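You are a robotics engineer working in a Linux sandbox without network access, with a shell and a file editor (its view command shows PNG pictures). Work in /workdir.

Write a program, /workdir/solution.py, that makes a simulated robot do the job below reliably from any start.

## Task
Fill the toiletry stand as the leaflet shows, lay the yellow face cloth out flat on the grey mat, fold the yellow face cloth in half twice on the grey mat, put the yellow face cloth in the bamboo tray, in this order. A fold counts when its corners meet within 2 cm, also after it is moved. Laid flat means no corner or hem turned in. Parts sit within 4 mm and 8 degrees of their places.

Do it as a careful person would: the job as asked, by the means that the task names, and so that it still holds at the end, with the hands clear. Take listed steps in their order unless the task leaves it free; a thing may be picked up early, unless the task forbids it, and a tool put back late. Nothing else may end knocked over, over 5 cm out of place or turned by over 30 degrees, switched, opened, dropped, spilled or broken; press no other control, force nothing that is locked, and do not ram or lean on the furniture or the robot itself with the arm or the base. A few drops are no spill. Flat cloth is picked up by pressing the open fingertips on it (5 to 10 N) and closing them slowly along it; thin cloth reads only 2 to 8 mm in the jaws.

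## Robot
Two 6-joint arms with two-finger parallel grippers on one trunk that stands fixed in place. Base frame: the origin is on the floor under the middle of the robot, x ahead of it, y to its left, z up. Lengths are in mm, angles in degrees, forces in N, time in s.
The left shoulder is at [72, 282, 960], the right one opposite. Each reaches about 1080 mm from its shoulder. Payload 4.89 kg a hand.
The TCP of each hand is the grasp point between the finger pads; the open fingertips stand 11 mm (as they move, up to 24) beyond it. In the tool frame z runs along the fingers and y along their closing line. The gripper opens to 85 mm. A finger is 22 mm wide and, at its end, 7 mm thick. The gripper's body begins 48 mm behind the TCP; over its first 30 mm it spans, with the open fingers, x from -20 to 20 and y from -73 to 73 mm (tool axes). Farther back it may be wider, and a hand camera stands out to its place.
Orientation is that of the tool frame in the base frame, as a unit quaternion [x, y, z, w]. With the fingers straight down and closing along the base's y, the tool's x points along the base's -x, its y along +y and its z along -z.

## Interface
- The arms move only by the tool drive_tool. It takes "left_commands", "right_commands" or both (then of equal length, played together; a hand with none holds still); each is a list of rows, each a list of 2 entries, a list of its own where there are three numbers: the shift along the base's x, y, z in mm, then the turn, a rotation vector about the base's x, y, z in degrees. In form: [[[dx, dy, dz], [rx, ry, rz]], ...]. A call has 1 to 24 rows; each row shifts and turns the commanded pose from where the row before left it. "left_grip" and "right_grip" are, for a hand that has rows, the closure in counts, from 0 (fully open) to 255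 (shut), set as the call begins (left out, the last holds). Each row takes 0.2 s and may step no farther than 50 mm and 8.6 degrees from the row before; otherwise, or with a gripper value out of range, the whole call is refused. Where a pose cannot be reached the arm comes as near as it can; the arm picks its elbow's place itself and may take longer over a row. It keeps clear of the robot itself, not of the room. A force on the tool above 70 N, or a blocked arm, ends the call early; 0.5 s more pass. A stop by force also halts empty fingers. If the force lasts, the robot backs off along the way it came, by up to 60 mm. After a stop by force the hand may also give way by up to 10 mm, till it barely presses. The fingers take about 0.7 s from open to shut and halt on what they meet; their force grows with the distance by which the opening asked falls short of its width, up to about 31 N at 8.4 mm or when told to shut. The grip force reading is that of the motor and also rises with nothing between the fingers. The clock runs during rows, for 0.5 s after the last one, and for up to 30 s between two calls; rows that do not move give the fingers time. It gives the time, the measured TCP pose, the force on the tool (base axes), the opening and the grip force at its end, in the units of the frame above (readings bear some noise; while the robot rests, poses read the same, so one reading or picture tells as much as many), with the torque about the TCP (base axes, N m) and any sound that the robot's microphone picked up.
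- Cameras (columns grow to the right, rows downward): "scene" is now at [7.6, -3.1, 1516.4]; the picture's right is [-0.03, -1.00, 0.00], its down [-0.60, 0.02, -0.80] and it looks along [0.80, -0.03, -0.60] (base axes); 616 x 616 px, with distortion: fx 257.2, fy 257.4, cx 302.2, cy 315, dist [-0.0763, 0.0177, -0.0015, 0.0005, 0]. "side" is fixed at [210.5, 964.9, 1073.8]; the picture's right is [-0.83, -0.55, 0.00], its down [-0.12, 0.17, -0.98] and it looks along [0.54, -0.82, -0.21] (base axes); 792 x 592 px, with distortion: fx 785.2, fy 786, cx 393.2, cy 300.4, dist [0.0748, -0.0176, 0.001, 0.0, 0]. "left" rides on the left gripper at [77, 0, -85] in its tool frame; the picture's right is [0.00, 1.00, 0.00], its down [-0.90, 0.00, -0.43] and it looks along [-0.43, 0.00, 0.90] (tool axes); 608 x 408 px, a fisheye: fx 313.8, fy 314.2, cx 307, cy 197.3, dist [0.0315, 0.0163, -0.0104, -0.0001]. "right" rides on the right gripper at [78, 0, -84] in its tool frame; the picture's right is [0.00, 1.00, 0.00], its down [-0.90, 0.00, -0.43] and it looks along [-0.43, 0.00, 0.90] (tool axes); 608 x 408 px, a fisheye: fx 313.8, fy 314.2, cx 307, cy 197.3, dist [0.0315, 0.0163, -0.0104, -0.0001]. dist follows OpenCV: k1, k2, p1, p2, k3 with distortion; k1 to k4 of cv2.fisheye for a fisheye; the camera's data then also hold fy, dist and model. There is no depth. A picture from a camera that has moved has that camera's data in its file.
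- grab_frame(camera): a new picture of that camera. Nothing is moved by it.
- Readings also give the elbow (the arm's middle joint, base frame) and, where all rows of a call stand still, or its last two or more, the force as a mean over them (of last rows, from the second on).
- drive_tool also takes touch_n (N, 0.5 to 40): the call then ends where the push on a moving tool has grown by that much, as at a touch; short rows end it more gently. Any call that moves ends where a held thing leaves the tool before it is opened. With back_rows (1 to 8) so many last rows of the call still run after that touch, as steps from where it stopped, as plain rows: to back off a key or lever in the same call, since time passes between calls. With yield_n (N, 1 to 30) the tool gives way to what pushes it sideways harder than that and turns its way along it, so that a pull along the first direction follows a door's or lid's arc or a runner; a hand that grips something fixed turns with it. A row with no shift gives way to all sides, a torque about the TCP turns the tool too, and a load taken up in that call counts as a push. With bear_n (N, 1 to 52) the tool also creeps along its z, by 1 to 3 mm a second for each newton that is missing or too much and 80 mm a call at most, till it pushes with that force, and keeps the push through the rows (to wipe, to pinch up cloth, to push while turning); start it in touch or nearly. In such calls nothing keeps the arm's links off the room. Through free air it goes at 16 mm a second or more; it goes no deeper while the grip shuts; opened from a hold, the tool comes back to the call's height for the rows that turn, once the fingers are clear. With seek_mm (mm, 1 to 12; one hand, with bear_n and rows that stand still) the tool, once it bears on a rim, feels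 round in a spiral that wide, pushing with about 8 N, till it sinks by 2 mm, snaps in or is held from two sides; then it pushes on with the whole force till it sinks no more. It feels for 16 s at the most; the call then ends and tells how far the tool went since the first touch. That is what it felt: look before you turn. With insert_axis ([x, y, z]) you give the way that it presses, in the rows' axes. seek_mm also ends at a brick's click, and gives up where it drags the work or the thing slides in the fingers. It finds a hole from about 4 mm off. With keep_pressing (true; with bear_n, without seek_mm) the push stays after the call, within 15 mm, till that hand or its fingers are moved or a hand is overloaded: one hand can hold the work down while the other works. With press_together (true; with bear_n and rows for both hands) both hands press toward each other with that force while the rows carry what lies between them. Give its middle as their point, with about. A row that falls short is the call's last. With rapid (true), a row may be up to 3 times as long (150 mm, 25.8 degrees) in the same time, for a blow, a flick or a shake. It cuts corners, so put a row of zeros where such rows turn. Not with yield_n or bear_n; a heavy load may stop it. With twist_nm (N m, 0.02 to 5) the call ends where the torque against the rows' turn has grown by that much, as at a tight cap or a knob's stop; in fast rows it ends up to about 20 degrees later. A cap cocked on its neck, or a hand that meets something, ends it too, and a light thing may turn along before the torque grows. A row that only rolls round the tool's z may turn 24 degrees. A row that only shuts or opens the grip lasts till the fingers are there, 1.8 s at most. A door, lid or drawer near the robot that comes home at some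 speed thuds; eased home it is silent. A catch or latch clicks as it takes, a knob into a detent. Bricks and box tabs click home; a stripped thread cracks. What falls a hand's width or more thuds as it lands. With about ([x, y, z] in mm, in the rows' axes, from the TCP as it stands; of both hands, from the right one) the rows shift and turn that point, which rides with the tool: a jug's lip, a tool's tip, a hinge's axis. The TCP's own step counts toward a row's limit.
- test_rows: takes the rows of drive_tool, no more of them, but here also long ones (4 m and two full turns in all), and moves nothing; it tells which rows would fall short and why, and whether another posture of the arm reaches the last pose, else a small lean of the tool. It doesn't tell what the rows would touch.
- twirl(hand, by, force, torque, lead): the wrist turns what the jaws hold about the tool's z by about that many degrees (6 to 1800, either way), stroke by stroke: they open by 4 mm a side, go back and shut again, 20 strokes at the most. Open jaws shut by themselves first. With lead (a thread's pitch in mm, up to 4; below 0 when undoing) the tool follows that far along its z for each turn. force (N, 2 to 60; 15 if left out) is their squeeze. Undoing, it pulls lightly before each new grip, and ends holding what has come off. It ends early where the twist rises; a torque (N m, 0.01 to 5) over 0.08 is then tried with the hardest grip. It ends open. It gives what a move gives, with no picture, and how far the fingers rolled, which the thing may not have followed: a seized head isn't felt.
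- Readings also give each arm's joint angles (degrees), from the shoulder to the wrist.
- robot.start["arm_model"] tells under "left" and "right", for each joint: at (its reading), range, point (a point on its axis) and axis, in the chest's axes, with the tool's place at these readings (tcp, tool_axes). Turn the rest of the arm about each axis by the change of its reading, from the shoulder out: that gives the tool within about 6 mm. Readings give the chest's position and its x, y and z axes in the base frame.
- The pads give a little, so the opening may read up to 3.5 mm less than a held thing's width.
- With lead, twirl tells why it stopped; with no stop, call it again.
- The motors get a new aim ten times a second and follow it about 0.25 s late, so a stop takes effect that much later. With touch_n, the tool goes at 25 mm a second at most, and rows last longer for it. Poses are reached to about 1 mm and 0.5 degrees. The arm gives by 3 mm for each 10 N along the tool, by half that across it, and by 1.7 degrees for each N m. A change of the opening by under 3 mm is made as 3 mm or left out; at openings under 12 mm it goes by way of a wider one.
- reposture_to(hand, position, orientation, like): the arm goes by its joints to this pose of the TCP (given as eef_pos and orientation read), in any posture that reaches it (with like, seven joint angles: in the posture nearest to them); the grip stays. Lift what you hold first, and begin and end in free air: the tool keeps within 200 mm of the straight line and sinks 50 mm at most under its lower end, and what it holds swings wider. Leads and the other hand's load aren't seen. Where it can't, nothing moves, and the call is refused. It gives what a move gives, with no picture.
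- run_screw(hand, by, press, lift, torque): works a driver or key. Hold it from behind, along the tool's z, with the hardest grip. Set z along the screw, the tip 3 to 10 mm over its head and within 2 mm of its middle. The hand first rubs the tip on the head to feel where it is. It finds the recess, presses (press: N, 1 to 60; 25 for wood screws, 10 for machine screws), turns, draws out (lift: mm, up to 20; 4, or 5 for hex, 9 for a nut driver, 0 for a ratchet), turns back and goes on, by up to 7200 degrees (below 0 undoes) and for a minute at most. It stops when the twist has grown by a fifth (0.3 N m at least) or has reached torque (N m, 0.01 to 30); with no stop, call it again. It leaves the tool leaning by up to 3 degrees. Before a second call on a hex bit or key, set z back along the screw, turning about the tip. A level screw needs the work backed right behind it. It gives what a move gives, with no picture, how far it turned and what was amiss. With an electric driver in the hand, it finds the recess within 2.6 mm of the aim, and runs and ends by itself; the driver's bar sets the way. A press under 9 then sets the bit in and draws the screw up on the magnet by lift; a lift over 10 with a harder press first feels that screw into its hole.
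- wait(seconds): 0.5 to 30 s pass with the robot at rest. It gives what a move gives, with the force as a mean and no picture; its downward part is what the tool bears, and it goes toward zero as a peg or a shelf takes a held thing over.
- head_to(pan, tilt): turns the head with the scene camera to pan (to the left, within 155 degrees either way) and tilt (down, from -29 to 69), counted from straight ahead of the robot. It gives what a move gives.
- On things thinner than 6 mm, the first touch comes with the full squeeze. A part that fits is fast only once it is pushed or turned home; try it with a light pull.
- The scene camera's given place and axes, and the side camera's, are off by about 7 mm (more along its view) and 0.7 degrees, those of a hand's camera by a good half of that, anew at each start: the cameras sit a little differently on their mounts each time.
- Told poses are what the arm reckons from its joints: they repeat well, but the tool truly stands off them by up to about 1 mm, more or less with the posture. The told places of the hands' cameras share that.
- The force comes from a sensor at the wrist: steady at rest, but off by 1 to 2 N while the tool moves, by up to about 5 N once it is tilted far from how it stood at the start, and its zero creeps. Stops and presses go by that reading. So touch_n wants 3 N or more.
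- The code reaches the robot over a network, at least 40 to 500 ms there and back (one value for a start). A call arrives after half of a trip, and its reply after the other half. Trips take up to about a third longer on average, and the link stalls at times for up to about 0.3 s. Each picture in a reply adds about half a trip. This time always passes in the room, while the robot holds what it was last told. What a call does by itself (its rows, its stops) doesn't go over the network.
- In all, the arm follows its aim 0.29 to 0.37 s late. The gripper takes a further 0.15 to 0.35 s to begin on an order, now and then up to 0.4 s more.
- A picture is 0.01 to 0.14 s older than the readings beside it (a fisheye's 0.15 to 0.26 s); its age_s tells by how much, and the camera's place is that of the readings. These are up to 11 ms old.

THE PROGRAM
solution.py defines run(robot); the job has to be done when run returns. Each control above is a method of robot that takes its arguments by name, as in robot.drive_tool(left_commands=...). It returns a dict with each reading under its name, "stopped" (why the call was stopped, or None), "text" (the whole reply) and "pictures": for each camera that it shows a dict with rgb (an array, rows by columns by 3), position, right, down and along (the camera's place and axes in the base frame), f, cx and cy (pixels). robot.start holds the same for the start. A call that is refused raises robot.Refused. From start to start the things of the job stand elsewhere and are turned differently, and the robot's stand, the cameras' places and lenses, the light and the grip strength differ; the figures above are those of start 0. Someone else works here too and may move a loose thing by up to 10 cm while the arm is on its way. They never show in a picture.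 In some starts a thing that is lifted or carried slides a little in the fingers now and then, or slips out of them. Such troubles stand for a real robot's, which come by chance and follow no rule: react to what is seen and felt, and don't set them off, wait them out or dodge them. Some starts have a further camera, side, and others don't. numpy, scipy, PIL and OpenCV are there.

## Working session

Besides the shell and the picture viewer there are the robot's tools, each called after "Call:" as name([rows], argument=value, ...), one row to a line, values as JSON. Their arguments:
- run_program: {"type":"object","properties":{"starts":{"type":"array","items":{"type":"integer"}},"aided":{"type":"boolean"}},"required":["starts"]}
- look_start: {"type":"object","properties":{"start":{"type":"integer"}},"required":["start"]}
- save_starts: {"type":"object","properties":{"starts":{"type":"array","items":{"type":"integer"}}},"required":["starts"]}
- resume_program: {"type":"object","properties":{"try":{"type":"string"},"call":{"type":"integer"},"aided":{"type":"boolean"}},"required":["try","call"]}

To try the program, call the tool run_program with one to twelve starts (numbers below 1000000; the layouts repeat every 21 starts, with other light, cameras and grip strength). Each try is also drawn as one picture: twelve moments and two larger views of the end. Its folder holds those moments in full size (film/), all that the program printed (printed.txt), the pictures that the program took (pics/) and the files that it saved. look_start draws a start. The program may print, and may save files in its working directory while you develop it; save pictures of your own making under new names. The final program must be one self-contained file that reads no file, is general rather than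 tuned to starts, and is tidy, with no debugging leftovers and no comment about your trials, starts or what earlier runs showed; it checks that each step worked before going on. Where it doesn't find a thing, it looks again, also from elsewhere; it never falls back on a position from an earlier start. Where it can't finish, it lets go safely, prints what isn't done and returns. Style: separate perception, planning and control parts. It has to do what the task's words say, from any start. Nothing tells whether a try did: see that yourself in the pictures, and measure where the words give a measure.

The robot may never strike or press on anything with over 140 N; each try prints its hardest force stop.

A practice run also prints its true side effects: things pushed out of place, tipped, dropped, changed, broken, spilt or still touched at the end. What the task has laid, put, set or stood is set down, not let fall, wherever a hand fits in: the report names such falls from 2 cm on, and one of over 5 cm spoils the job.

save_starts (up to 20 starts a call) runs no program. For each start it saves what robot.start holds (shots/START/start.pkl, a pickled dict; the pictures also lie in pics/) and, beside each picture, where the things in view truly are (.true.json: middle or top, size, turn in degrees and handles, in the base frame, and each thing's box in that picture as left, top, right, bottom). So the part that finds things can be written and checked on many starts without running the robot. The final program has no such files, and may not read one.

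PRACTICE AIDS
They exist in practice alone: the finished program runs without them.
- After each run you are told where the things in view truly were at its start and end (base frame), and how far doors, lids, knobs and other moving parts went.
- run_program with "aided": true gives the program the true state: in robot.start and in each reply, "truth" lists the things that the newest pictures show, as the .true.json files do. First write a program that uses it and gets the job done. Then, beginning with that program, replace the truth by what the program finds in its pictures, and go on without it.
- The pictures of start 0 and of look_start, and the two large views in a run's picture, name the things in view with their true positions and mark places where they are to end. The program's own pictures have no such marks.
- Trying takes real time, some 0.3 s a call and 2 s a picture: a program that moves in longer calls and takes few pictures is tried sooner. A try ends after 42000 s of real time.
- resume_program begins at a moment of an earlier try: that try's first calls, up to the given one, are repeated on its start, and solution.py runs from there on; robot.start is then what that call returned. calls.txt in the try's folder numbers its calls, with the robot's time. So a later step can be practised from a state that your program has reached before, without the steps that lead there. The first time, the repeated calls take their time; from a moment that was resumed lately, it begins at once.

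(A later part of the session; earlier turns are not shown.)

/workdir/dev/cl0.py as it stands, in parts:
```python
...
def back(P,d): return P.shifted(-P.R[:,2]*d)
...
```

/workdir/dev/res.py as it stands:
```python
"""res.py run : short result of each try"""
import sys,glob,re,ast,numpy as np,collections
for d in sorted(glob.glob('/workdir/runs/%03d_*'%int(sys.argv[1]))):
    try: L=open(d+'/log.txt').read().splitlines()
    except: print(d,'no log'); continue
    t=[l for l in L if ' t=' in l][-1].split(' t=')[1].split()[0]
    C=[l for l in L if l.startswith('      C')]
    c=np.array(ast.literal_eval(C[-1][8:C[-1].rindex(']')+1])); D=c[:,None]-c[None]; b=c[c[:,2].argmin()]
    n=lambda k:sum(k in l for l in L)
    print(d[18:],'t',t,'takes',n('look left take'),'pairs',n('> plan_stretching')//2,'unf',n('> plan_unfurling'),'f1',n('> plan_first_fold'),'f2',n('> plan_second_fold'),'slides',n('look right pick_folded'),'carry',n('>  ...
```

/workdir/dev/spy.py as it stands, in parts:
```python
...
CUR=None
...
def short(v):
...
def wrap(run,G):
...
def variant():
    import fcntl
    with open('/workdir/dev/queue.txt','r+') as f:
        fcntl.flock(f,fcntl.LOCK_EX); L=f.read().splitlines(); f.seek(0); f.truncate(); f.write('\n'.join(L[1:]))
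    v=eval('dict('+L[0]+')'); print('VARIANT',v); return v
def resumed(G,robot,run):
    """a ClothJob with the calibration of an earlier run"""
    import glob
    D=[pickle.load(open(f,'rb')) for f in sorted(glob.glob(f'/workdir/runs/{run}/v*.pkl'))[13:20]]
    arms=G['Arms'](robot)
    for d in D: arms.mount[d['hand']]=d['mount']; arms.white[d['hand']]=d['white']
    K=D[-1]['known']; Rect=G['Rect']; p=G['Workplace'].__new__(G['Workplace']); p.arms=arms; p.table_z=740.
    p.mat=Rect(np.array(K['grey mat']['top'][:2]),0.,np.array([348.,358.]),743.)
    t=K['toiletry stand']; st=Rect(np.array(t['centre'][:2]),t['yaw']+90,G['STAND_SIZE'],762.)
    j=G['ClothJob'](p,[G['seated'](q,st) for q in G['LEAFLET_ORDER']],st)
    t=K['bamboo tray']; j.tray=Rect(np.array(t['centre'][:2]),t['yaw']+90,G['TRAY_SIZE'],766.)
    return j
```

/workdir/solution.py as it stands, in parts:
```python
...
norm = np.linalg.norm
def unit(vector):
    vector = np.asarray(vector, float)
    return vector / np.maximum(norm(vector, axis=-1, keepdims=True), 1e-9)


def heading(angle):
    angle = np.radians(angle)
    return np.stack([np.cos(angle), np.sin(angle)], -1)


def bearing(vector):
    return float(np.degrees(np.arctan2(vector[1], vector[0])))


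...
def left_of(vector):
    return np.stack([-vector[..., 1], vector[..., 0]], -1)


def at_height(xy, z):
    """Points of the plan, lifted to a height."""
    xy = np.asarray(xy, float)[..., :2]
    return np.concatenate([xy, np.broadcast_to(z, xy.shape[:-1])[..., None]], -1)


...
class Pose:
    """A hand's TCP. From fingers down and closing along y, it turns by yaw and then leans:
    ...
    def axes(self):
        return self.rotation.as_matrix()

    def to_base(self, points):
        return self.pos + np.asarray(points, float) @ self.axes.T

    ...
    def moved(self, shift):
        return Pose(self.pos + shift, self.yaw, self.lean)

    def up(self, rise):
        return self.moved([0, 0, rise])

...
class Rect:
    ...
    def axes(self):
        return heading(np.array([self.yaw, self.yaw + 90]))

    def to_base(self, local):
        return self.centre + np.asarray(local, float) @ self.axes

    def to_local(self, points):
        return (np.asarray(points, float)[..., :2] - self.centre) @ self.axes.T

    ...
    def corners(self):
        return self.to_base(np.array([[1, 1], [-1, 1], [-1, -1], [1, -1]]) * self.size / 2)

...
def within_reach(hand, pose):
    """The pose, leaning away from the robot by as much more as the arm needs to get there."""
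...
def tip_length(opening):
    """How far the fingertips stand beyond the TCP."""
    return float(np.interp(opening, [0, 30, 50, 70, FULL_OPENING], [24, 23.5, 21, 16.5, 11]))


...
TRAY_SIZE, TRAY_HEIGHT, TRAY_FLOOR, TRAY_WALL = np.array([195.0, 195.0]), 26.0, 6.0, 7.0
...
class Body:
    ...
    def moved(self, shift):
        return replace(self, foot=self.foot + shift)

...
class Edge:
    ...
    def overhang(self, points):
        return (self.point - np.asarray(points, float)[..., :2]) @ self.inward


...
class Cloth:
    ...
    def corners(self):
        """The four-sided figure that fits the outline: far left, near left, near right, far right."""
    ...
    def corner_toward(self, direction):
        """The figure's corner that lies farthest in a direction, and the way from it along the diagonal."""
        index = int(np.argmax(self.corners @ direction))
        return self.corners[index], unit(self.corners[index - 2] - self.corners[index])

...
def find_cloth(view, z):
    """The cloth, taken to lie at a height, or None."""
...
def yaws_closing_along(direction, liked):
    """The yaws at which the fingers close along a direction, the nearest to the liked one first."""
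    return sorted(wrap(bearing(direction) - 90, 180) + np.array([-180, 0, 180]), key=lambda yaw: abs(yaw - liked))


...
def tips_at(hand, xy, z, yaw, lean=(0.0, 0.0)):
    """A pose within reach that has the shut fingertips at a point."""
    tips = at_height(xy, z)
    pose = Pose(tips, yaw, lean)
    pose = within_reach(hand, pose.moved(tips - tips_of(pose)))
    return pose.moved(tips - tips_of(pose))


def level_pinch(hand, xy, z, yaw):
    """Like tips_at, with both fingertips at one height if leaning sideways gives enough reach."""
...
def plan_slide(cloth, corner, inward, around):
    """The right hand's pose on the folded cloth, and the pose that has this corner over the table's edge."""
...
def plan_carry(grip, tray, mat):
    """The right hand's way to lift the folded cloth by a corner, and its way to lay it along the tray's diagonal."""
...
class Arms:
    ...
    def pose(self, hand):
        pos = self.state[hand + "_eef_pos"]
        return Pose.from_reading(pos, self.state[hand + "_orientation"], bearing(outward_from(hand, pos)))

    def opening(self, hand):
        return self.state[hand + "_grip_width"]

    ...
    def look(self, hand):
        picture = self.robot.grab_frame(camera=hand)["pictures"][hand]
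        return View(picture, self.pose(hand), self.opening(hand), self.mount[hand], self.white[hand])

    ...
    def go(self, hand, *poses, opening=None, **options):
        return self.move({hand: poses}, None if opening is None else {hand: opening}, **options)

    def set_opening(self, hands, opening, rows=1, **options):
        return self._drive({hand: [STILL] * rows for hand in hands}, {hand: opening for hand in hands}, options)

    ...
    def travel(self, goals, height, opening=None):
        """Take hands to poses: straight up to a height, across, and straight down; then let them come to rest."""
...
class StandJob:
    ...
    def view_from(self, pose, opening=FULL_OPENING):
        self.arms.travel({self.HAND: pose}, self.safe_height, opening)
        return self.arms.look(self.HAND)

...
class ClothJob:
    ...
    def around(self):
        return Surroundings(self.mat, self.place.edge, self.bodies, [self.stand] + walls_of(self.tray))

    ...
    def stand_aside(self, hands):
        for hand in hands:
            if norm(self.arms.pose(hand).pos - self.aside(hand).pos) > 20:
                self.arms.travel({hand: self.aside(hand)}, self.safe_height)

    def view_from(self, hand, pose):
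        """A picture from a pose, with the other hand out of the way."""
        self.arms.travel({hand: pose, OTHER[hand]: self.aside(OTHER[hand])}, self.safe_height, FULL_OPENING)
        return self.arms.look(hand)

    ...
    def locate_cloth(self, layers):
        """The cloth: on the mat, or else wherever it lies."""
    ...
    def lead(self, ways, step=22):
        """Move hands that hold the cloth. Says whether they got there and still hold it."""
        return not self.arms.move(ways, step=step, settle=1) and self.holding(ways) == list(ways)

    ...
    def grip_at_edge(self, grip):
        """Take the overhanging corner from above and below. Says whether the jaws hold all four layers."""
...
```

View /tmp/m.png

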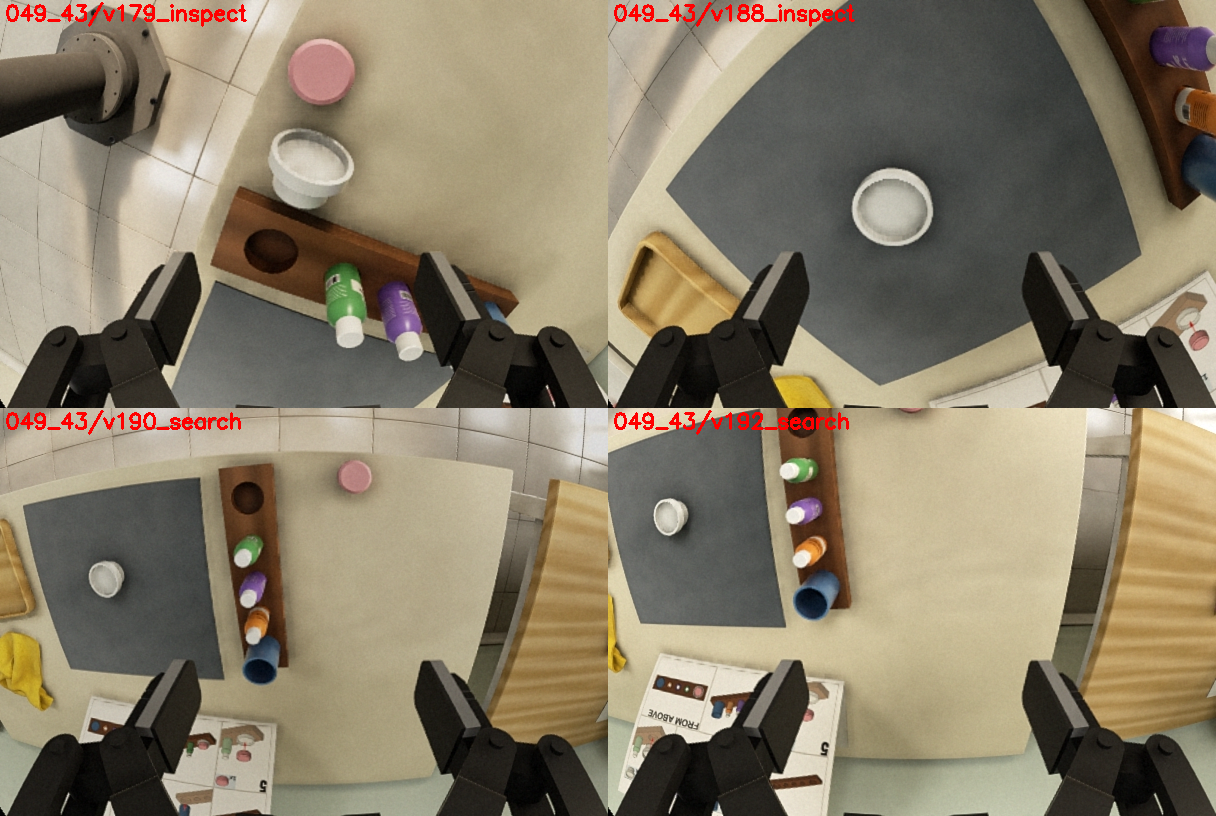

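```bash
cd /workdir/dev; cat stages.py; cat tail_x.py | head -70; cat tail_cloth.py; cat build.py; python3 stages.py 48 | cut -c1-200
```

```text
"""stages.py run : true corner offsets and perceived sizes after each stage"""
import sys,glob,numpy as np,sol as S,spy,re
for r in sys.argv[1:]:
  for d in sorted(glob.glob('/workdir/runs/%03d_*'%int(r))):
    L=open(d+'/log.txt').read().splitlines(); out=[]; c=None; last=None
    for i,l in enumerate(L):
        if l.startswith('      C'): c=np.array(eval(l[8:l.rindex(']')+1]))
        if '> find_cloth Cloth([' in l: last=(re.sub(r'\s+',' ',l[l.index('(')+1:l.index(' whole')]),c)
        m=re.search(r'> (judge_folded|judge_flat) (\w+)',l)
        if m and last and (m[2]=='True' or m[1]=='judge_folded'):
            s,q=last; last=None
            if m[1]=='judge_flat': out.append(f'flat {s} z{(q[:,2]-746).tolist()}')
            elif np.ptp(q[:,:2],axis=0).max()>150:
                P=q[np.argsort(-q[:,1])]; o=[np.diff(p[np.argsort(p[:,2])],axis=0)[0].tolist() for p in (P[:2],P[2:])]; out.append(f'half {m[2][0]} {s} {o}')
            else:
                b=q[np.argsort(q[:,2])]; D=q[:,None]-q[None]; out.append(f'quar {m[2][0]} {s} {(b[1:]-b[0]).tolist()} xy{np.linalg.norm(D[...,:2],axis=2).max():.0f}')
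    if out: print(d[14:]); print('\n'.join('  '+o.replace(', ',',') for o in out))
P=dict(run='027_start3',steps='12', f1=(50,45), y1=(6,12), side=16, hem=20, op1=42, g1=16, rel1=25, z1=12,
       s2=0.35, d2=19, op2=50, l2=9, g2=16, e2=50, x2=0, z2=21, rel2=30, press=0,
       grip='corner', opc=58, dc=27, lc=14, gc=26, relc=40, zc=10, leanc=25, fwd=25, back=45, over=45, ls=60, ds=40, ops=72, zs=8, lr=40, rels=36, zr=24, dragf=4, tipat=55, lat=5)
def plan_first_fold(cloth, around):
    global FROM_SIDE, FROM_HEM
    FROM_SIDE,FROM_HEM=P['side'],P['hem']
    far_left, near_left, near_right, far_right = cloth.corners
    inward = unit(near_left + near_right - far_left - far_right)
    pinch = replace(plan_hem_pinch(far_left, far_right, inward, around),opening=P['op1'],gathered=P['g1'])
    leftward = unit(near_left - near_right)
    goals = {"left": near_left - P['f1'][0] * inward - (FROM_SIDE + P['y1'][0]) * leftward,
             "right": near_right - P['f1'][1] * inward + (FROM_SIDE - P['y1'][1]) * leftward}
    arc = ((0.05, 29, 0), (0.2, 69, 0), (0.5, 99, 10), (0.8, 76, 25), (0.95, 42, 30), (1, P['z1'], 30))
    return pinch, {hand: fold_way(hand, pinch.poses[hand], goals[hand], around.mat.z, arc) for hand in HANDS}
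def plan_second_fold(cloth, around):
    far_left, near_left, near_right, far_right = cloth.corners; s=P['s2']
    start, end = (1-s) * near_left + s * far_left, (1-s) * near_right + s * far_right
    way = unit(end - start)
    pose = tips_at("left", start + P['d2'] * way, around.mat.z + 11, yaws_closing_along(way, 0)[0], P['l2'] * way)
    arc = ((0.05+P.get('adv2',0)/200, 30, -6), (0.2, 70, 0), (0.5, 105, 10), (0.8, 80, 24), (0.95, 45, 30), (1, P['z2'], 30))
    return Pinch({"left": pose}, P['op2'],P['g2']), {"left": fold_way("left", pose, end - P['e2'] * way+P['x2']*left_of(way), around.mat.z, arc)}
def plan_carry(cloth, tray, around):
    FL,NL,NR,FR = cloth.corners; c=cloth.corners.mean(0)
    point,quarter={'corner':(NR,45),'centre':(FL,45),'left':((FL+NL)/2,0),'far':((FL+FR)/2,0),'near':((NL+NR)/2,0),'right':((FR+NR)/2,0),
                   'nl':(NL,45),'fr':(FR,45)}[P['grip']]
    inward, opening, half = unit(c - point), P['opc'], 97.0 if quarter else 72.
    pose = tips_at("right", point + P['dc'] * inward, around.mat.z + P.get("zp",17), yaws_closing_along(inward, P.get('yawc',-10))[0], P['lc'] * inward)
    length, start = 2 * half - P.get("cut",35), tips_of(pose)[:2]
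    lifting = [tips_at("right", start + share * length * inward, around.mat.z + 5 + height, pose.yaw)
               for share, height in ((0.15, 0.5 * length), (0.55, 0.95 * length), (0.7, length + 60))]
    turn = wrap(tray.yaw + quarter - bearing(inward), 90)
    inward, floor = heading(bearing(inward) + turn), tray.z - TRAY_HEIGHT + TRAY_FLOOR + 5
    first, last = tray.centre + (half - P['fwd']) * inward, tray.centre - (half - P['back']) * inward; L=P['leanc']
    laying = [tips_at("right", first + share * (last - first), floor + height, pose.yaw + turn, lean * inward)
              for share, height, lean in ((0, length + 60, 0), (0, 0.92 * length+P.get('hi',0), 0), (0.25, 0.75 * length, L*.2),
                                          (0.6, 0.45 * length, L*.6), (0.9, 0.17 * length+P['zc']-10, L), (1, P['zc'], L))]
    return Pinch({"right": pose}, opening, P['gc']), {"right": lifting}, {"right": laying}
def plan_stretching(poses, mat, away):
    left, right = (tips_of(poses[hand])[:2] for hand in HANDS)
    span, turn, start = norm(left - right), wrap(90 - bearing(left - right)), mat.to_local((left + right) / 2)
    def way(stations):
        return {hand: [tips_at(hand, mat.to_base([x, y]) + SIDE[hand] * span / 2 * heading(90 - turn * (1 - share)),
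                               mat.z + height, np.clip(poses[hand].yaw + share * turn, -135, 135),(lean,0))
                       for x, y, height, share, lean in stations] for hand in HANDS}
    hanging = [(*start, 90, 0,0), (*(start + [20, 0]) / 2, 220, 0.5,0), (60, 0, 310, 1,0), (170, 0, 294, 1,0)]
    laying = [(170, 0, 244, 1,0), (120, 0, 224, 1,10), (-40, 0, 74, 1,30), (-85, 0, 30, 1,30), (-100, 0, 13, 1,30)]
    return way(hanging), way(laying)
def pinch2(self, pinch):
    hands = list(pinch.poses); adv=P.get('adv%d'%(3-len(hands)),0)
    self.arms.travel({hand: pose.up(45) for hand, pose in pinch.poses.items()}, self.safe_height, pinch.opening)
    if self.arms.move({hand: [pose] for hand, pose in pinch.poses.items()}, step=5, touch_n=self.PRESS) == "fell short":
        return False
    for _ in range(4):
        self.arms.bear(hands, self.PRESS)
        if all(self.arms.force(hand)[2] > 0.6 * self.PRESS for hand in hands):
            break
    if adv:
        d=np.array([0,-1,0]) if len(hands)==1 else np.array([-1,0,0]); n=3
        for o in np.linspace(pinch.opening,pinch.gathered,n+1)[1:]:
            self.arms.move({h:[self.arms.pose(h).moved(d*adv/n)] for h in hands},dict.fromkeys(hands,o),settle=1,bear_n=self.PRESS)
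    else: self.arms.set_opening(hands, pinch.gathered, rows=2, bear_n=self.PRESS)
    self.arms.set_opening(hands, 0)
    self.arms.move({hand: [self.arms.pose(hand).up(14)] for hand in hands}, step=7, settle=1)
    return self.holding(hands) == hands
ClothJob.pinch=pinch2
def report(tag):
    c=np.array(spy.CUR.truth['yellow face cloth']['own_corners']); t=spy.CUR.truth['yellow face cloth']
    if tag=='fold1':
        L=c[np.argsort(-c[:,1])]; out=[]
        for p in (L[:2],L[2:]):
def run(robot):
    place = Workplace(Arms(robot))
    job = StandJob(place); job.search([])
    cj = ClothJob(place, [seated(p, job.stand) for p in LEAFLET_ORDER], job.stand); cj.ROUNDS=1; cj.SPREADINGS=6
    cj.run()
    print('DONE')
"""build.py [final | tail.py] : concatenate the sources into solution.py"""
import sys,glob
src=''.join(open(f).read() for f in sorted(glob.glob('/workdir/dev/src/*.py')))
open('/workdir/dev/sol.py','w').write(src)
arg=sys.argv[1] if len(sys.argv)>1 else None
if arg=='lib': sys.exit()
if arg!='final':
    if arg: src+='\n\n'+open(arg).read()
    src+="\n\nimport sys; sys.path.insert(0, '/workdir/dev')\nimport spy\nrun = spy.wrap(run, globals())\n"
open('/workdir/solution.py','w').write(src)
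048_start21
  flat [289.5 286.7] b5.0 w5.4 z[9,14,0,6]
  half T [141.2 291.6] b6.5 w4.3 [[0,-13,2],[2,-6,5]]
  quar T [143.3 145.3] b5.9 w4.0 [[2,-6,5],[0,-5,14],[-3,0,19]] xy8
  quar T [149. 146.6] b10.5 w8.2 [[-3,-6,5],[-5,-3,16],[-4,9,17]] xy15
  quar T [155.2 141.3] b9.8 w7.6 [[0,-12,4],[-4,-7,14],[-9,8,15]] xy22
048_start25
  flat [278.8 282.2] b3.5 w6.7 z[0,8,0,0]
  half T [141.9 290.3] b4.2 w7.3 [[-4,-5,12],[-2,-8,13]]
  quar T [141.2 144.3] b5.9 w6.6 [[-3,-7,6],[-2,-11,12],[-1,3,24]] xy14
  quar T [147.8 148.4] b6.7 w7.5 [[-8,-3,5],[-11,-6,10],[-2,7,27]] xy16
  quar T [146.5 150.6] b7.6 w12.7 [[-7,-6,6],[-9,-7,12],[7,4,26]] xy19
048_start35
  flat [288.4 286.8] b2.6 w5.1 z[0,6,7,0]
  half T [137.2 289.6] b5.0 w6.1 [[-12,-18,5],[4,-1,6]]
  quar T [139.7 142.7] b4.3 w4.8 [[3,-1,5],[-8,-1,10],[5,7,20]] xy15
  quar T [145.4 144.8] b5.2 w3.6 [[0,-3,6],[-9,5,9],[1,15,21]] xy18
  quar T [147.8 145.9] b7.4 w6.9 [[0,-6,5],[-8,-7,10],[-10,11,20]] xy20
048_start36
  flat [288.9 284.5] b4.8 w6.0 z[7,0,11,9]
  half T [142.3 290.7] b7.4 w5.2 [[-9,-10,8],[4,-3,5]]
  quar T [144. 142.8] b6.7 w4.7 [[4,-3,5],[-5,-1,14],[2,1,21]] xy9
  quar T [146. 143.] b4.9 w3.9 [[0,-4,5],[-7,4,11],[0,5,19]] xy11
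  quar T [155. 141.] b7.4 w10.4 [[6,-2,4],[-5,1,11],[-3,9,18]] xy14
```

```bash
cd /workdir/dev; python3 res.py 48 | cut -c1-130; grep -n -E "judge_folded|judge_flat True|plan_slide|plan_carry|plan_edge_grip" ../runs/048_start35/log.txt ../runs/048_start36/log.txt | cut -c1-150; sed -n '/plan_second_fold/,$p' ../runs/048_start36/log.txt | cut -c1-175 | head -90
```

```text
start21 t 696 takes 7 pairs 2 unf 3 f1 1 f2 1 slides 1 carry 1 xy 22 3d 25 [[0, -12, 4], [-4, -7, 14], [-9, 8, 15]] ['Done: the st
start22 t 1775 takes 6 pairs 30 unf 3 f1 0 f2 0 slides 0 carry 0 xy 399 3d 399 [[-14, 280, 6], [-297, 267, 7], [-254, 19, 59]] ['S
start23 t 352 takes 6 pairs 0 unf 0 f1 0 f2 0 slides 0 carry 0 xy 229 3d 229 [[-6, -140, 0], [-38, -196, 0], [-181, -17, 5]] ['Sto
start25 t 792 takes 6 pairs 2 unf 4 f1 1 f2 1 slides 1 carry 1 xy 19 3d 27 [[-7, -6, 6], [-9, -7, 12], [7, 4, 26]] ['Done: the sta
start35 t 554 takes 6 pairs 3 unf 1 f1 1 f2 1 slides 1 carry 1 xy 20 3d 25 [[0, -6, 5], [-8, -7, 10], [-10, 11, 20]] ['Done: the s
start36 t 516 takes 7 pairs 2 unf 1 f1 1 f2 1 slides 1 carry 1 xy 14 3d 20 [[6, -2, 4], [-5, 1, 11], [-3, 9, 18]] ['Done: the stan
start38 t 260 takes 4 pairs 0 unf 0 f1 0 f2 0 slides 0 carry 0 xy 225 3d 225 [[-28, -142, 0], [-66, -190, 0], [-172, 8, 5]] ['Stop
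start41 t 840 takes 6 pairs 0 unf 1 f1 0 f2 0 slides 0 carry 0 xy 374 3d 376 [[158, 129, 0], [30, -44, 3], [-16, -202, 37]] ['Stop
../runs/048_start35/log.txt:418:   > judge_flat True
../runs/048_start35/log.txt:442:   > judge_folded True
../runs/048_start35/log.txt:470:   > judge_folded True
../runs/048_start35/log.txt:471:   > plan_slide (Pose([ 732.9 -171.2  752.9] y45 l[0. 0.]), Pose([ 643.5 -169.6  752.9] y-0 l[0. 0.]))
../runs/048_start35/log.txt:484:   > judge_folded True
../runs/048_start35/log.txt:485:   > plan_edge_grip Pose([ 560.7 -178.   759.4] y-84 l[60.  6.])
../runs/048_start35/log.txt:490:   > plan_carry ({right:(Pose([ 563.7 -177.7  792.4] y-84 l[60.  6.]), Pose([ 585.6 -175.4  843.4] y-84 l[60.  6.]), P
../runs/048_start35/log.txt:504:   > judge_folded True
../runs/048_start36/log.txt:374:   > judge_flat True
../runs/048_start36/log.txt:398:   > judge_folded True
../runs/048_start36/log.txt:427:   > judge_folded True
../runs/048_start36/log.txt:428:   > plan_slide (Pose([790.9 -82.5 755. ] y44 l[0. 0.]), Pose([691.3 -70.4 755. ] y-0 l[0. 0.]))
../runs/048_start36/log.txt:442:   > judge_folded True
../runs/048_start36/log.txt:443:   > plan_edge_grip Pose([612.  -68.9 761.5] y-89 l[60.  1.])
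../runs/048_start36/log.txt:448:   > plan_carry ({right:(Pose([615.  -68.8 794.5] y-89 l[60.  1.]), Pose([637.  -68.3 845.5] y-89 l[60.  1.]), Pose([6
../runs/048_start36/log.txt:462:   > judge_folded True
   > plan_second_fold (Pinch({left:Pose([770.4 121.3 777.7] y0 l[ 0. -9.])}, 50, (38.70, 27.30, 16), [ 0.1 -7.3  0. ]), {left:(Pose([770.6  83.  796.8] y0 l[ 0. -6.]), Pose([7
[221] pinch t=432 L[770.8 121.2 823.3] y1 l[ 0 -9] F[-1  0  1] w50.5 g0
[222] look left pinch
   > judge_unmoved True
[223] pinch t=435 L[770.7 121.1 776.9] y0 l[ 0 -9] F[0 0 1] w50.5 g0 touch_n=7.0
[224] pinch t=436 L[770.9 120.  772.8] y0 l[ 0 -9] F[0 0 1] w50.5 g0 bear_n=7.0
[225] pinch t=438 L[771.1 120.  769. ] y0 l[ 0 -9] F[0 0 1] w50.5 g0 bear_n=7.0
      C [[716, 128, 756], [725, 138, 746], [722, -148, 749], [726, -151, 754]] 0.53 764
[226] pinch t=439 L[771.  119.8 768.3] y0 l[ 0 -9] F[-2  1  7] w50.8 g1 bear_n=7.0
[227] pinch t=441 L[771.  113.4 769.3] y0 l[ 0 -9] F[-2  3  8] w39.7 g2 bear_n=7.0
      C [[717, 124, 758], [728, 136, 746], [722, -148, 749], [726, -151, 754]] 0.52 764
[228] pinch t=442 L[771.1 104.6 770. ] y0 l[ 0 -9] F[-1  1  6] w25.5 g0 bear_n=7.0
      C [[719, 120, 768], [733, 129, 747], [722, -148, 749], [726, -151, 754]] 0.5 779
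[229] pinch t=444 L[771.4  98.1 770.7] y0 l[ 0 -9] F[-2  2  8] w16.5 g1 bear_n=7.0
      C [[720, 116, 773], [735, 123, 746], [722, -148, 749], [726, -151, 754]] 0.49 786
[230] pinch t=446 L[771.8  97.5 771.1] y0 l[ 0 -9] F[-1  1  9] w8.1 g20
      C [[720, 106, 779], [736, 118, 746], [722, -148, 749], [726, -151, 754]] 0.48 787
[231] pinch t=447 L[771.1  98.1 781.4] y0 l[ 0 -9] F[ 0 -1  1] w7.2 g18
      C [[719, 111, 786], [734, 117, 753], [722, -148, 749], [726, -151, 754]] 0.48 795
[232] lead t=452 L[ 767.2 -122.7  785.9] y0 l[11 21] F[ 0  0 -2] w7.2 g17
      C [[718, -141, 778], [730, -96, 771], [722, -148, 749], [726, -151, 753]] 0.26 816
[233] release t=453 L[ 767.3 -122.7  786. ] y0 l[11 21] F[ 1  0 -1] w29.9 g0
      C [[719, -144, 777], [725, -135, 787], [722, -148, 749], [726, -151, 753]] 0.26 791
[234] release t=456 L[ 755.1 -144.9  905.9] y0 l[14 19] F[ 0  0 -3] w29.9 g0
      C [[717, -149, 761], [724, -147, 768], [722, -148, 747], [726, -151, 752]] 0.27 784
[235] locate_cloth t=458 L[ 725.2    9.2 1119. ] y-0 l[6 0] F[0 0 0] w85.3 g0 R[ 635.2 -431.5 1044.2] y0 l[0 0] F[0 0 0] w85.3 g0
[236] look left locate_cloth
   > find_cloth Cloth([144.  142.8] b6.7 w4.7 whole=True [[863, -10], [719, -12], [719, -151], [862, -157]])
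   > judge_folded True
   > plan_slide (Pose([790.9 -82.5 755. ] y44 l[0. 0.]), Pose([691.3 -70.4 755. ] y-0 l[0. 0.]))
[237] pick_folded t=463 L[ 500.   479.4 1100. ] y0 l[0 0] F[0 0 0] w85.3 g0
[238] slide t=466 R[791.5 -82.  797.2] y44 l[0 0] F[-1  0  0] w85.3 g0
[239] slide t=469 R[790.9 -83.2 769.4] y44 l[0 0] F[-1  0  3] w85.3 g0 touch_n=4 STOP row 8 (right hand): touch
      C [[717, -149, 760], [723, -145, 768], [722, -148, 747], [726, -151, 752]] 0.27 773
[240] slide t=473 R[692.4 -69.  769.9] y-0 l[0 0] F[2 0 2] w85.3 g0
      C [[596, -72, 752], [603, -71, 760], [603, -76, 741], [603, -80, 746]] 0.27 773
[241] slide t=474 R[691.4 -69.  828.6] y-0 l[0 0] F[-1  0 -1] w85.3 g0
[242] locate_tray t=478 L[ 634.9  429.9 1043.6] y0 l[0 0] F[0 0 1] w85.3 g0 R[ 775.7 -331.1 1103.4] y0 l[0 0] F[-1  0  0] w85.3 g0
[243] look right locate_tray
   > find_tray Rect([ 768.2 -359.7], 9.56, [195. 195.], 766.95)
[244] pick_folded t=481 L[ 635.   429.9 1044.7] y0 l[0 0] F[0 0 1] w85.3 g0 R[691.2 -70.9 975. ] y-0 l[0 0] F[0 0 0] w85.3 g0
[245] look right pick_folded
   > find_cloth Cloth([146. 143.] b4.9 w3.9 whole=True [[804, -70], [696, 31], [598, -74], [705, -172]])
   > judge_folded True
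   > plan_edge_grip Pose([612.  -68.9 761.5] y-89 l[60.  1.])
[246] grip_at_edge t=487 R[542.5 -71.3 762.2] y-89 l[60  1] F[0 2 0] w78.3 g0
[247] grip_at_edge t=491 R[612.  -67.7 760.8] y-89 l[60  1] F[0 1 0] w78.3 g0 touch_n=6
[248] grip_at_edge t=492 R[612.6 -67.7 761.8] y-89 l[60  1] F[1 2 3] w9.9 g28
      C [[600, -71, 769], [604, -70, 771], [612, -76, 758], [608, -80, 763]] 0.27 779
   > plan_carry ({right:(Pose([615.  -68.8 794.5] y-89 l[60.  1.]), Pose([637.  -68.3 845.5] y-89 l[60.  1.]), Pose([688.  -67.2 913.5] y-89 l[60.  1.]), Pose([706.  -66.8 980
[249] lead t=496 R[705.9 -67.3 979.7] y-89 l[60  1] F[0 1 0] w9.6 g28
      C [[693, -71, 986], [696, -70, 988], [705, -76, 976], [701, -80, 980]] 0.15 988
[250] lead t=502 R[ 782.3 -338.6  895.1] y-35 l[35 49] F[0 2 0] w9.6 g28
      C [[778, -351, 902], [778, -346, 904], [789, -344, 892], [790, -350, 896]] 0.17 904
[251] lead t=505 R[ 727.4 -415.4  788. ] y-35 l[23 33] F[0 1 1] w9.6 g28
      C [[725, -425, 799], [725, -420, 798], [733, -422, 785], [735, -426, 790]] 0.26 799
[252] take_to_tray t=507 R[ 727.3 -416.2  788. ] y-35 l[23 33] F[0 1 1] w36.5 g0
      C [[722, -429, 794], [723, -423, 797], [727, -430, 778], [732, -432, 784]] 0.26 797
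[253] take_to_tray t=510 R[ 708.7 -442.5  906. ] y-35 l[23 33] F[0 1 0] w36.5 g0
      C [[714, -438, 762], [716, -430, 769], [719, -439, 751], [725, -441, 755]] 0.27 781
[254] take_to_tray t=513 L[ 634.6  429.8 1043.8] y-0 l[0 0] F[0 0 1] w85.3 g0 R[ 718.4 -359.1  951.5] y-0 l[0 0] F[0 0 0] w85.3 g0
[255] look right take_to_tray
   > find_cloth Cloth([155. 141.] b7.4 w10.4 whole=True [[854, -279], [701, -302], [715, -443], [869, -419]])
   > judge_folded True
Done: the stand is filled, and the folded cloth lies in the tray.
[256] withdraw t=516 L[ 500.4  479.8 1099.6] y0 l[0 0] F[-1  0  0] w85.3 g0 R[ 499.8 -480.2 1100.1] y0 l[0 0] F[-1  1  0] w85.3 g0
END
```

```bash
cd /workdir/dev; sed -n '70,200p' tail_x.py; head -5 ../runs/047_start3/calls.txt; wc -l ../runs/047_start3/calls.txt ../runs/027_start3/calls.txt; ls ../runs/047_start3; head -30 ../runs/047_start3/log.txt | cut -c1-160; sed -n 228,238p ../runs/048_start36/calls.txt | cut -c1-150
```

```text
        for p in (L[:2],L[2:]):
            p=p[np.argsort(p[:,2])]; out.append((p[1]-p[0]).astype(int).tolist())
        print('R',tag,out); return
    d=c[:,None]-c[None]; b=c[np.argsort(c[:,2])]
    print('R',tag,'xy %.0f 3d %.0f'%(norm(d[...,:2],axis=2).max(),norm(d,axis=2).max()),(c-b[0]).astype(int).tolist(),'z',b[0][2],'top',t['top_z'],'mid',np.round(np.array(t['centre'][:2])-spy.CUR.truth['bamboo tray']['centre'][:2]) if tag=='carry' else '')
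def run(robot):
    P.update(spy.variant())
    j=spy.resumed(globals(),robot,P['run']); a=j.arms; m=j.mat; S=P['steps']
    cloth=j.locate_cloth({'1':1,'2':2,'c':4,'s':4,'f':1}[S[0]])
    if 'f' in S:
        j.pinch(plan_corner_pair(cloth,j.around,[])) and j.stretch(away=False); j.release(HANDS,P.get('relf',25)); cloth=j.locate_cloth(); print('R flat',judge_flat(cloth,m),spy.short(cloth)[:40],np.array(spy.CUR.truth['yellow face cloth']['own_corners']).astype(int).tolist(),spy.CUR.truth['yellow face cloth']['lies_open'])
    if '1' in S: cloth=j.fold(plan_first_fold(cloth,j.around),P['rel1']); report('fold1')
    if '2' in S: cloth=j.fold(plan_second_fold(cloth,j.around),P['rel2']); report('fold2')
    if P['press']:
        FL,NL,NR,FR=cloth.corners; c=cloth.corners.mean(0)
        for p,d in (((FL+NL)/2,FL-NL),((FL+FR)/2,FL-FR)):
            q=tips_at('left',p+14*unit(c-p),m.z+45,yaws_closing_along(d,0)[0])
            a.travel({'left':q},880,70); a.go('left',q.up(-50),step=5,touch_n=P['press']); a.go('left',a.pose('left').up(60))
        cloth=j.locate_cloth(4); report('press')
    if 'c' in S:
        a.travel({'left':parking_pose('left')},900)
        pinch,lifting,laying=plan_carry(cloth,j.tray,j.around)
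        ok=j.pinch(pinch); report('pinched w%.1f'%a.opening('right')); ok=ok and j.lead(lifting,20) and j.lead(laying,16)
        j.release(['right'],P['relc']); j.view_from("right", Pose(at_height(j.tray.centre - [50, 0], j.tray.z + 185))); print('R ok',ok); report('carry')
    if 's' in S:
        a.travel({'left':parking_pose('left')},900)
        def truth(): return np.array(spy.CUR.truth['yellow face cloth']['own_corners'])
        FL,NL,NR,FR=cloth.corners; edge=m.centre[0]-195; c=(FL+NR)/2; inward=unit(FL-NR)
        q=Pose(at_height(c,m.z+11+12),bearing(inward)); goal=np.array([edge-P['over']+norm(c-NR),c[1]])
        a.travel({'right':q.up(30)},880,85); a.go('right',q.up(-12),step=5,touch_n=P['dragf']); p=a.pose('right')
        a.go('right',Pose(at_height(goal,p.pos[2]),0),step=7,settle=1); a.go('right',a.pose('right').up(60),step=20)
        view=j.view_from('right',Pose(at_height(goal+[0,0],m.z+230)))
        cloth=find_cloth(view,m.z+10); i=cloth.corners[:,0].argmin(); NR=cloth.corners[i]; inward=unit(cloth.corners[i-2]-NR)
        report('slid seen %s %.0f true %s'%(NR.round(),bearing(inward),truth().mean(0).round()))
        yaw=yaws_closing_along(inward,-90)[0]; L=P['ls']
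        g=tips_at('right',NR+P['ds']*inward+P['lat']*left_of(inward),m.z+P['zs'],yaw,L*inward)
        a.travel({'right':g.moved(at_height(-70*inward,0))},880,P['ops'])
        if a.go('right',g,step=5,touch_n=6,settle=1): print('R touched')
        a.look('right'); a.set_opening(['right'],0); a.look('right'); report('gripped w%.1f depth %s'%(a.opening('right'),g.to_tool(truth())[:,[2,0]].round().astype(int).tolist()))
        start=tips_of(g)[:2]; length=200-P['ds']+10
        lifting=[tips_at('right',start+s*length*inward,m.z+5+h,yaw,L*inward) for s,h in ((0.02,.2*length),(0.15,.5*length),(.45,.9*length),(.55,length+50))]
        tray=j.tray; turn=wrap(tray.yaw+45-bearing(inward)-20,90)+20
        inward,floor=heading(bearing(inward)+turn),tray.z-TRAY_HEIGHT+TRAY_FLOOR
        first,last=tray.centre+P.get('first',65)*inward,tray.centre-P['tipat']*inward; R=P['lr']
        laying=[tips_at('right',first+s*(last-first),floor+h,yaw+turn,l*inward) for s,h,l in ((0,length+55,L),(0,.92*length,L),(.25,.75*length,L),(.6,.48*length,L),(.9,.24*length,R+10),(1,P['zr'],R))]
        ok=j.lead({'right':lifting},20) and j.lead({'right':laying},16); a.look('right'); report('laid')
        a.set_opening(['right'],P['rels']); print('R F',a.force('right')); p=a.pose('right'); a.go('right',p.moved(-50*p.axes[:,2]),p.moved(-50*p.axes[:,2]).up(80),step=12)
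        j.view_from("right", Pose(at_height(j.tray.centre - [50, 0], j.tray.z + 185))); report('carry')
1 3.5 s drive_tool
2 6.9 s drive_tool
3 7.3 s grab_frame
4 9.3 s drive_tool
5 9.7 s grab_frame
 108 ../runs/047_start3/calls.txt
 120 ../runs/027_start3/calls.txt
 228 total
calls.txt
film
film.png
log.txt
pics
printed.txt
solution.py
v002_locate_cloth.pkl
v014_locate_cloth.pkl
v028_locate_cloth.pkl
      C [[645, 146, 746], [929, 142, 747], [928, -141, 748], [645, -142, 746]] 1.0 754
VARIANT {'steps': '12', 'adv2': 32, 'e2': 34, 's2': 0.25}
[1] locate_cloth t=212 L[ 674.7   10.  1118.2] y-0 l[6 0] F[-1  0  0] w85.1 g0 R[ 584.7 -430.5 1042.9] y-0 l[0 0] F[-1  0  0] w85.1 g0
[2] look left locate_cloth
   > find_cloth Cloth([282.1 285.6] b2.4 w4.5 whole=True [[929, 142], [646, 146], [647, -141], [928, -142]])
   > plan_hem_pinch Pinch({left:Pose([908.6 126.6 775. ] y89 l[-0. -0.]), right:Pose([ 908.4 -126.1  775. ] y89 l[0. 0.])}, 42.00, 16.00)
   > plan_first_fold (Pinch({left:Pose([908.6 126.6 775. ] y89 l[-0. -0.]), right:Pose([ 908.4 -126.1  775. ] y89 l[0. 0.])}, 42, 16), {left:(Pose([897.9 126.5 
[3] pinch2 t=218 L[909.  127.  819.9] y90 l[0 0] F[-1  0  0] w41.6 g0 R[ 908.4 -125.8  820.8] y89 l[0 0] F[ 0  0 -1] w42.2 g0
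[4] pinch2 t=222 L[908.9 127.4 775.5] y90 l[0 0] F[-1  0  0] w41.6 g0 R[ 908.8 -126.   774.7] y90 l[0 0] F[ 0  0 -1] w42.2 g0 touch_n=7.0
[5] pinch2 t=223 L[909.2 127.4 768.9] y90 l[0 0] F[0 0 3] w41.6 g0 R[ 908.7 -126.1  768.2] y90 l[0 0] F[0 1 5] w42.9 g0 bear_n=7.0
      C [[645, 146, 746], [929, 142, 745], [928, -141, 746], [645, -142, 746]] 1.0 753
[6] pinch2 t=225 L[909.3 127.3 768.2] y90 l[0 0] F[0 0 7] w41.9 g1 R[ 908.8 -126.1  768. ] y90 l[0 0] F[0 0 6] w42.9 g1 bear_n=7.0
[7] pinch2 t=228 L[907.6 126.7 770.2] y90 l[0 0] F[-5  0  8] w15.2 g2 R[ 907.1 -126.   770. ] y90 l[0 0] F[-4  0  7] w15.5 g3 bear_n=7.0
      C [[656, 146, 746], [914, 142, 745], [913, -141, 746], [655, -143, 746]] 0.96 762
[8] pinch2 t=234 L[908.1 126.5 770.2] y90 l[0 0] F[-3  0  7] w6.9 g7 R[ 908.1 -125.6  770.1] y90 l[0 0] F[-2  0  7] w7.3 g6
      C [[659, 146, 746], [910, 142, 745], [910, -141, 746], [660, -142, 746]] 0.95 764
[9] pinch2 t=236 L[908.7 126.4 780.5] y90 l[0 0] F[-1  0  0] w5.9 g4 R[ 908.6 -126.3  780.1] y90 l[0 0] F[ 0  1 -1] w6.3 g3
      C [[659, 146, 746], [910, 142, 755], [910, -141, 756], [660, -142, 746]] 0.94 774
[10] lead t=240 L[684.5 123.1 774.9] y89 l[30  0] F[-1 -2  1] w5.9 g4 R[ 680.6 -137.3  774.7] y90 l[30  2] F[0 2 0] w6.3 g3
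      C [[661, 146, 746], [698, 138, 755], [693, -152, 755], [660, -142, 746]] 0.52 770
[11] release t=242 L[684.5 123.1 775.3] y89 l[31  0] F[ 0 -2  2] w25.1 g0 R[ 680.6 -137.8  775. ] y90 l[30  1] F[1 0 2] w25.1 g0
      C [[658, 146, 746], [698, 128, 770], [698, -145, 764], [655, -141, 746]] 0.53 778
[12] release t=244 L[654.  122.6 895. ] y89 l[30  0] F[-1 -2  0] w25.1 g0 R[ 650.1 -138.7  894.4] y90 l[30  2] F[0 1 0] w25.1 g0
      C [[656, 146, 746], [657, 136, 763], [657, -149, 753], [654, -140, 746]] 0.53 764
[13] locate_cloth t=249 L[ 675.3   10.9 1117.7] y0 l[6 0] F[-1  0  0] w85.1 g0 R[ 585.7 -430.  1043.5] y0 l[0 0] F[ 0  1 -1] w85.1 g0
[14] look left locate_cloth
   > find_cloth Cloth([140.4 291.2] b4.0 w6.5 whole=True [[799, 145], [658, 144], [658, -150], [797, -144]])
R fold1 [[1, -10, 17], [3, -9, 7]]
   > plan_second_fold (Pinch({left:Pose([693.2 128.7 776.7] y-0 l[-0. -9.])}, 50, 16), {left:(Pose([693.2  77.2 795.9] y-0 l[-0. -6.]), Pose([693.2  77.2 836. ]
[15] pinch2 t=254 L[693.4 128.7 822.6] y-0 l[ 0 -9] F[0 0 0] w50.5 g0
228 442.4 s drive_tool
229 443.5 s drive_tool
230 445.7 s drive_tool
231 447.3 s drive_tool
232 452.0 s drive_tool
233 453.4 s drive_tool
234 455.6 s drive_tool
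235 458.3 s drive_tool
236 458.5 s grab_frame
237 462.7 s drive_tool
238 466.5 s drive_tool
```

```bash
cd /workdir/dev; python3 - <<'E'
import re
s=open('spy.py').read()
s=s.replace("    t=K['toiletry stand']; st=","    p.edge=G['Edge'](p.mat.centre-[205,0],np.array([1.,0]))\n    t=K['toiletry stand']; st=")
open('spy.py','w').write(s)
E
cat > tail_y.py <<'E'
P=dict(run='048_start36',steps='sc',slide='push',rise=0,over=42,pz=2,popen=85,ds=40,lat=5,zs=6,ls=60,
       lay=((65,225,60),(65,156,60),(35,128,60),(-7,82,60),(-43,41,50),(-55,24,40)),rels=36,back=50,backup=0)
ORDER=None
def truth(): return np.array(spy.CUR.truth['yellow face cloth']['own_corners'])
def report(tag,cloth=None,inward=None):
    global ORDER
    c=truth()
    if ORDER is None: ORDER=np.argsort(c[:,2])
    c=c[ORDER]
    if cloth is not None:
        i=norm(cloth.corners-c[:,:2].mean(0),axis=1).argmin(); q=np.roll(cloth.corners,-i,0)
        inward=unit(unit(q[1]-q[0])+unit(q[2]-q[3])+unit(q[3]-q[0])+unit(q[2]-q[1]))
    A=heading(bearing(inward)+np.array([-45,45])); d=c-c[0]; d[:,:2]=d[:,:2]@A.T; D=c[:,None]-c[None]
    print('R %-8s xy %2.0f 3d %2.0f'%(tag,norm(D[...,:2],axis=2).max(),norm(D,axis=2).max()),d[1:].round().astype(int).tolist(),c[0].astype(int).tolist(),'b%.0f'%bearing(inward),spy.short(cloth)[6:33] if cloth else '')
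def run(robot):
    P.update(spy.variant())
    j=spy.resumed(globals(),robot,P['run']); a=j.arms; m=j.mat; S=P['steps']; around=j.around; edge=around.edge
    cloth=j.locate_cloth(4); report('start',cloth)
    if 's' in S:
        FL,NL,NR,FR=cloth.corners; j.stand_aside(['left']); middle=cloth.corners.mean(0)
        shift=(edge.overhang((NL+NR)/2)-P['over'])*edge.inward; yaw=bearing(NL-NR+FL-FR)-90
        if P['slide']=='twist':
            corner, inward = cloth.corner_toward(-m.axes.sum(0)); start,goal=plan_slide(cloth,corner,inward,around); j.slide(start,goal)
        elif P['slide']=='press':
            start=level_pinch('right',middle+P.get('off',0)*edge.inward,m.z-1,yaw+P.get('pyaw',0))
            a.travel({'right':start.up(42)},j.safe_height,P['popen']); a.go('right',start,step=5,touch_n=4); p=a.pose('right').up(P['rise'])
            a.go('right',p,Pose(p.pos+at_height(shift,0),p.yaw-yaw,p.lean),step=7,settle=1); a.go('right',a.pose('right').up(60),step=20)
        else:
            tips=at_height((FL+FR)/2+(11+14)*edge.inward,m.z+P['pz']); start=Pose(tips,yaw,P.get('plean',0)*edge.inward)
            start=within_reach('right',start); start=start.moved(tips-start.to_base([0,0,tip_length(P['popen'])]))
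            a.travel({'right':start.up(42)},j.safe_height,P['popen']); a.go('right',start.up(12)); a.go('right',start,step=3,touch_n=4); p=a.pose('right')
            a.go('right',Pose(p.pos+at_height(shift-14*edge.inward,0),0,p.lean),step=P.get('pstep',7),settle=1); a.look('right'); p=a.pose('right'); a.go('right',p.moved([10,0,3]),p.moved([10,0,60]),step=20)
        cloth=find_cloth(j.view_from('right',Pose(at_height(middle+shift,m.z+231))),m.z+10); report('slid',cloth)
    if 'c' in S:
        corner,inward=cloth.corner_toward(truth()[:,:2].mean(0)-cloth.centre)
        grip=tips_at("right",corner+P['ds']*inward+P['lat']*left_of(inward),m.z+P['zs'],yaws_closing_along(inward,-70)[0],P['ls']*inward)
        ok=j.grip_at_edge(grip); report('grip %.1f'%a.opening('right'),inward=inward)
        if not ok: return
        tray=j.tray; lifting=plan_carry(grip,tray,m)[0]
        turn=wrap(tray.yaw+25-bearing(inward),90)+20; inward,floor=heading(bearing(inward)+turn),tray.z-TRAY_HEIGHT+TRAY_FLOOR
        laying={'right':[tips_at("right",tray.centre+r*inward,floor+h,grip.yaw+turn,l*inward) for r,h,l in P['lay']]}
        j.lead(lifting,20); j.lead(laying,16); a.look('right'); report('laid',inward=inward)
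        a.set_opening(['right'],P['rels']); report('opened',inward=inward); p=a.pose('right'); back=p.moved(-P['back']*p.axes[:,2]).up(P['backup'])
        a.go('right',back,back.up(80),step=12)
        cloth=find_cloth(j.view_from("right",Pose(at_height(tray.centre-[50,0],tray.z+185))),tray.z-5); report('tray',cloth); print('R mid',tray.to_local(cloth.corners.mean(0)).round())
E
cat > queue.txt <<'E'
slide='push'
slide='press',steps='s'
slide='press',rise=2,steps='s'
E
python3 build.py tail_y.py; python3 -c "import ast;ast.parse(open('../solution.py').read())"
```

```text
(no output)
```

Call:
resume_program(try="048_start36", call=234, aided=true)

```text
start 36: the program ran to its end; ended at 510 s after 22 calls; force stops 0; side effects: none; picture: runs/050_start36/film.png
truly, at the start (base frame, mm): toiletry stand middle [873.0, 244.0, 751.0], turned -90.0 degrees; footed soap dish middle [758.0, 502.0, 756.0], turned 142.0 degrees; shampoo bottle middle [910.0, 487.0, 782.0], turned 56.0 degrees; shower gel bottle middle [682.0, 381.0, 782.0], turned -19.0 degrees; lotion bottle middle [677.0, 554.0, 782.0], turned -95.0 degrees; tooth mug middle [906.0, 370.0, 777.0], turned 147.0 degrees; round guest soap middle [779.0, 353.0, 750.0], turned -93.0 degrees; yellow face cloth middle [1048.0, -373.0, 759.0], its own corners [[1128.0, -300.0, 743.0], [1085.0, -432.0, 743.0], [1044.0, -479.0, 743.0], [950.0, -271.0, 748.0]], 36% lying open; grey mat top [835.0, 0.0, 743.0], turned -90.0 degrees; bamboo tray top [767.0, -359.0, 746.0], turned -81.0 degrees; bamboo tray middle [767.0, -359.0, 753.0], turned -81.0 degrees
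truly, at the end (base frame, mm): toiletry stand middle [873.0, 244.0, 751.0], turned -90.0 degrees; footed soap dish middle [758.0, 244.0, 762.0], turned 120.0 degrees; shampoo bottle middle [824.0, 244.0, 788.0], turned 37.0 degrees; shower gel bottle middle [878.0, 243.0, 788.0], turned -28.0 degrees; lotion bottle middle [932.0, 244.0, 788.0], turned -125.0 degrees; tooth mug middle [994.0, 242.0, 783.0], turned 139.0 degrees; round guest soap middle [758.0, 244.0, 782.0], turned -103.0 degrees; yellow face cloth middle [773.0, -367.0, 759.0], its own corners [[708.0, -443.0, 761.0], [713.0, -437.0, 769.0], [714.0, -440.0, 751.0], [719.0, -444.0, 754.0]], 27% lying open; grey mat top [835.0, 0.0, 743.0], turned -90.0 degrees; bamboo tray top [767.0, -359.0, 746.0], turned -81.0 degrees; bamboo tray middle [767.0, -359.0, 753.0], turned -81.0 degrees
```

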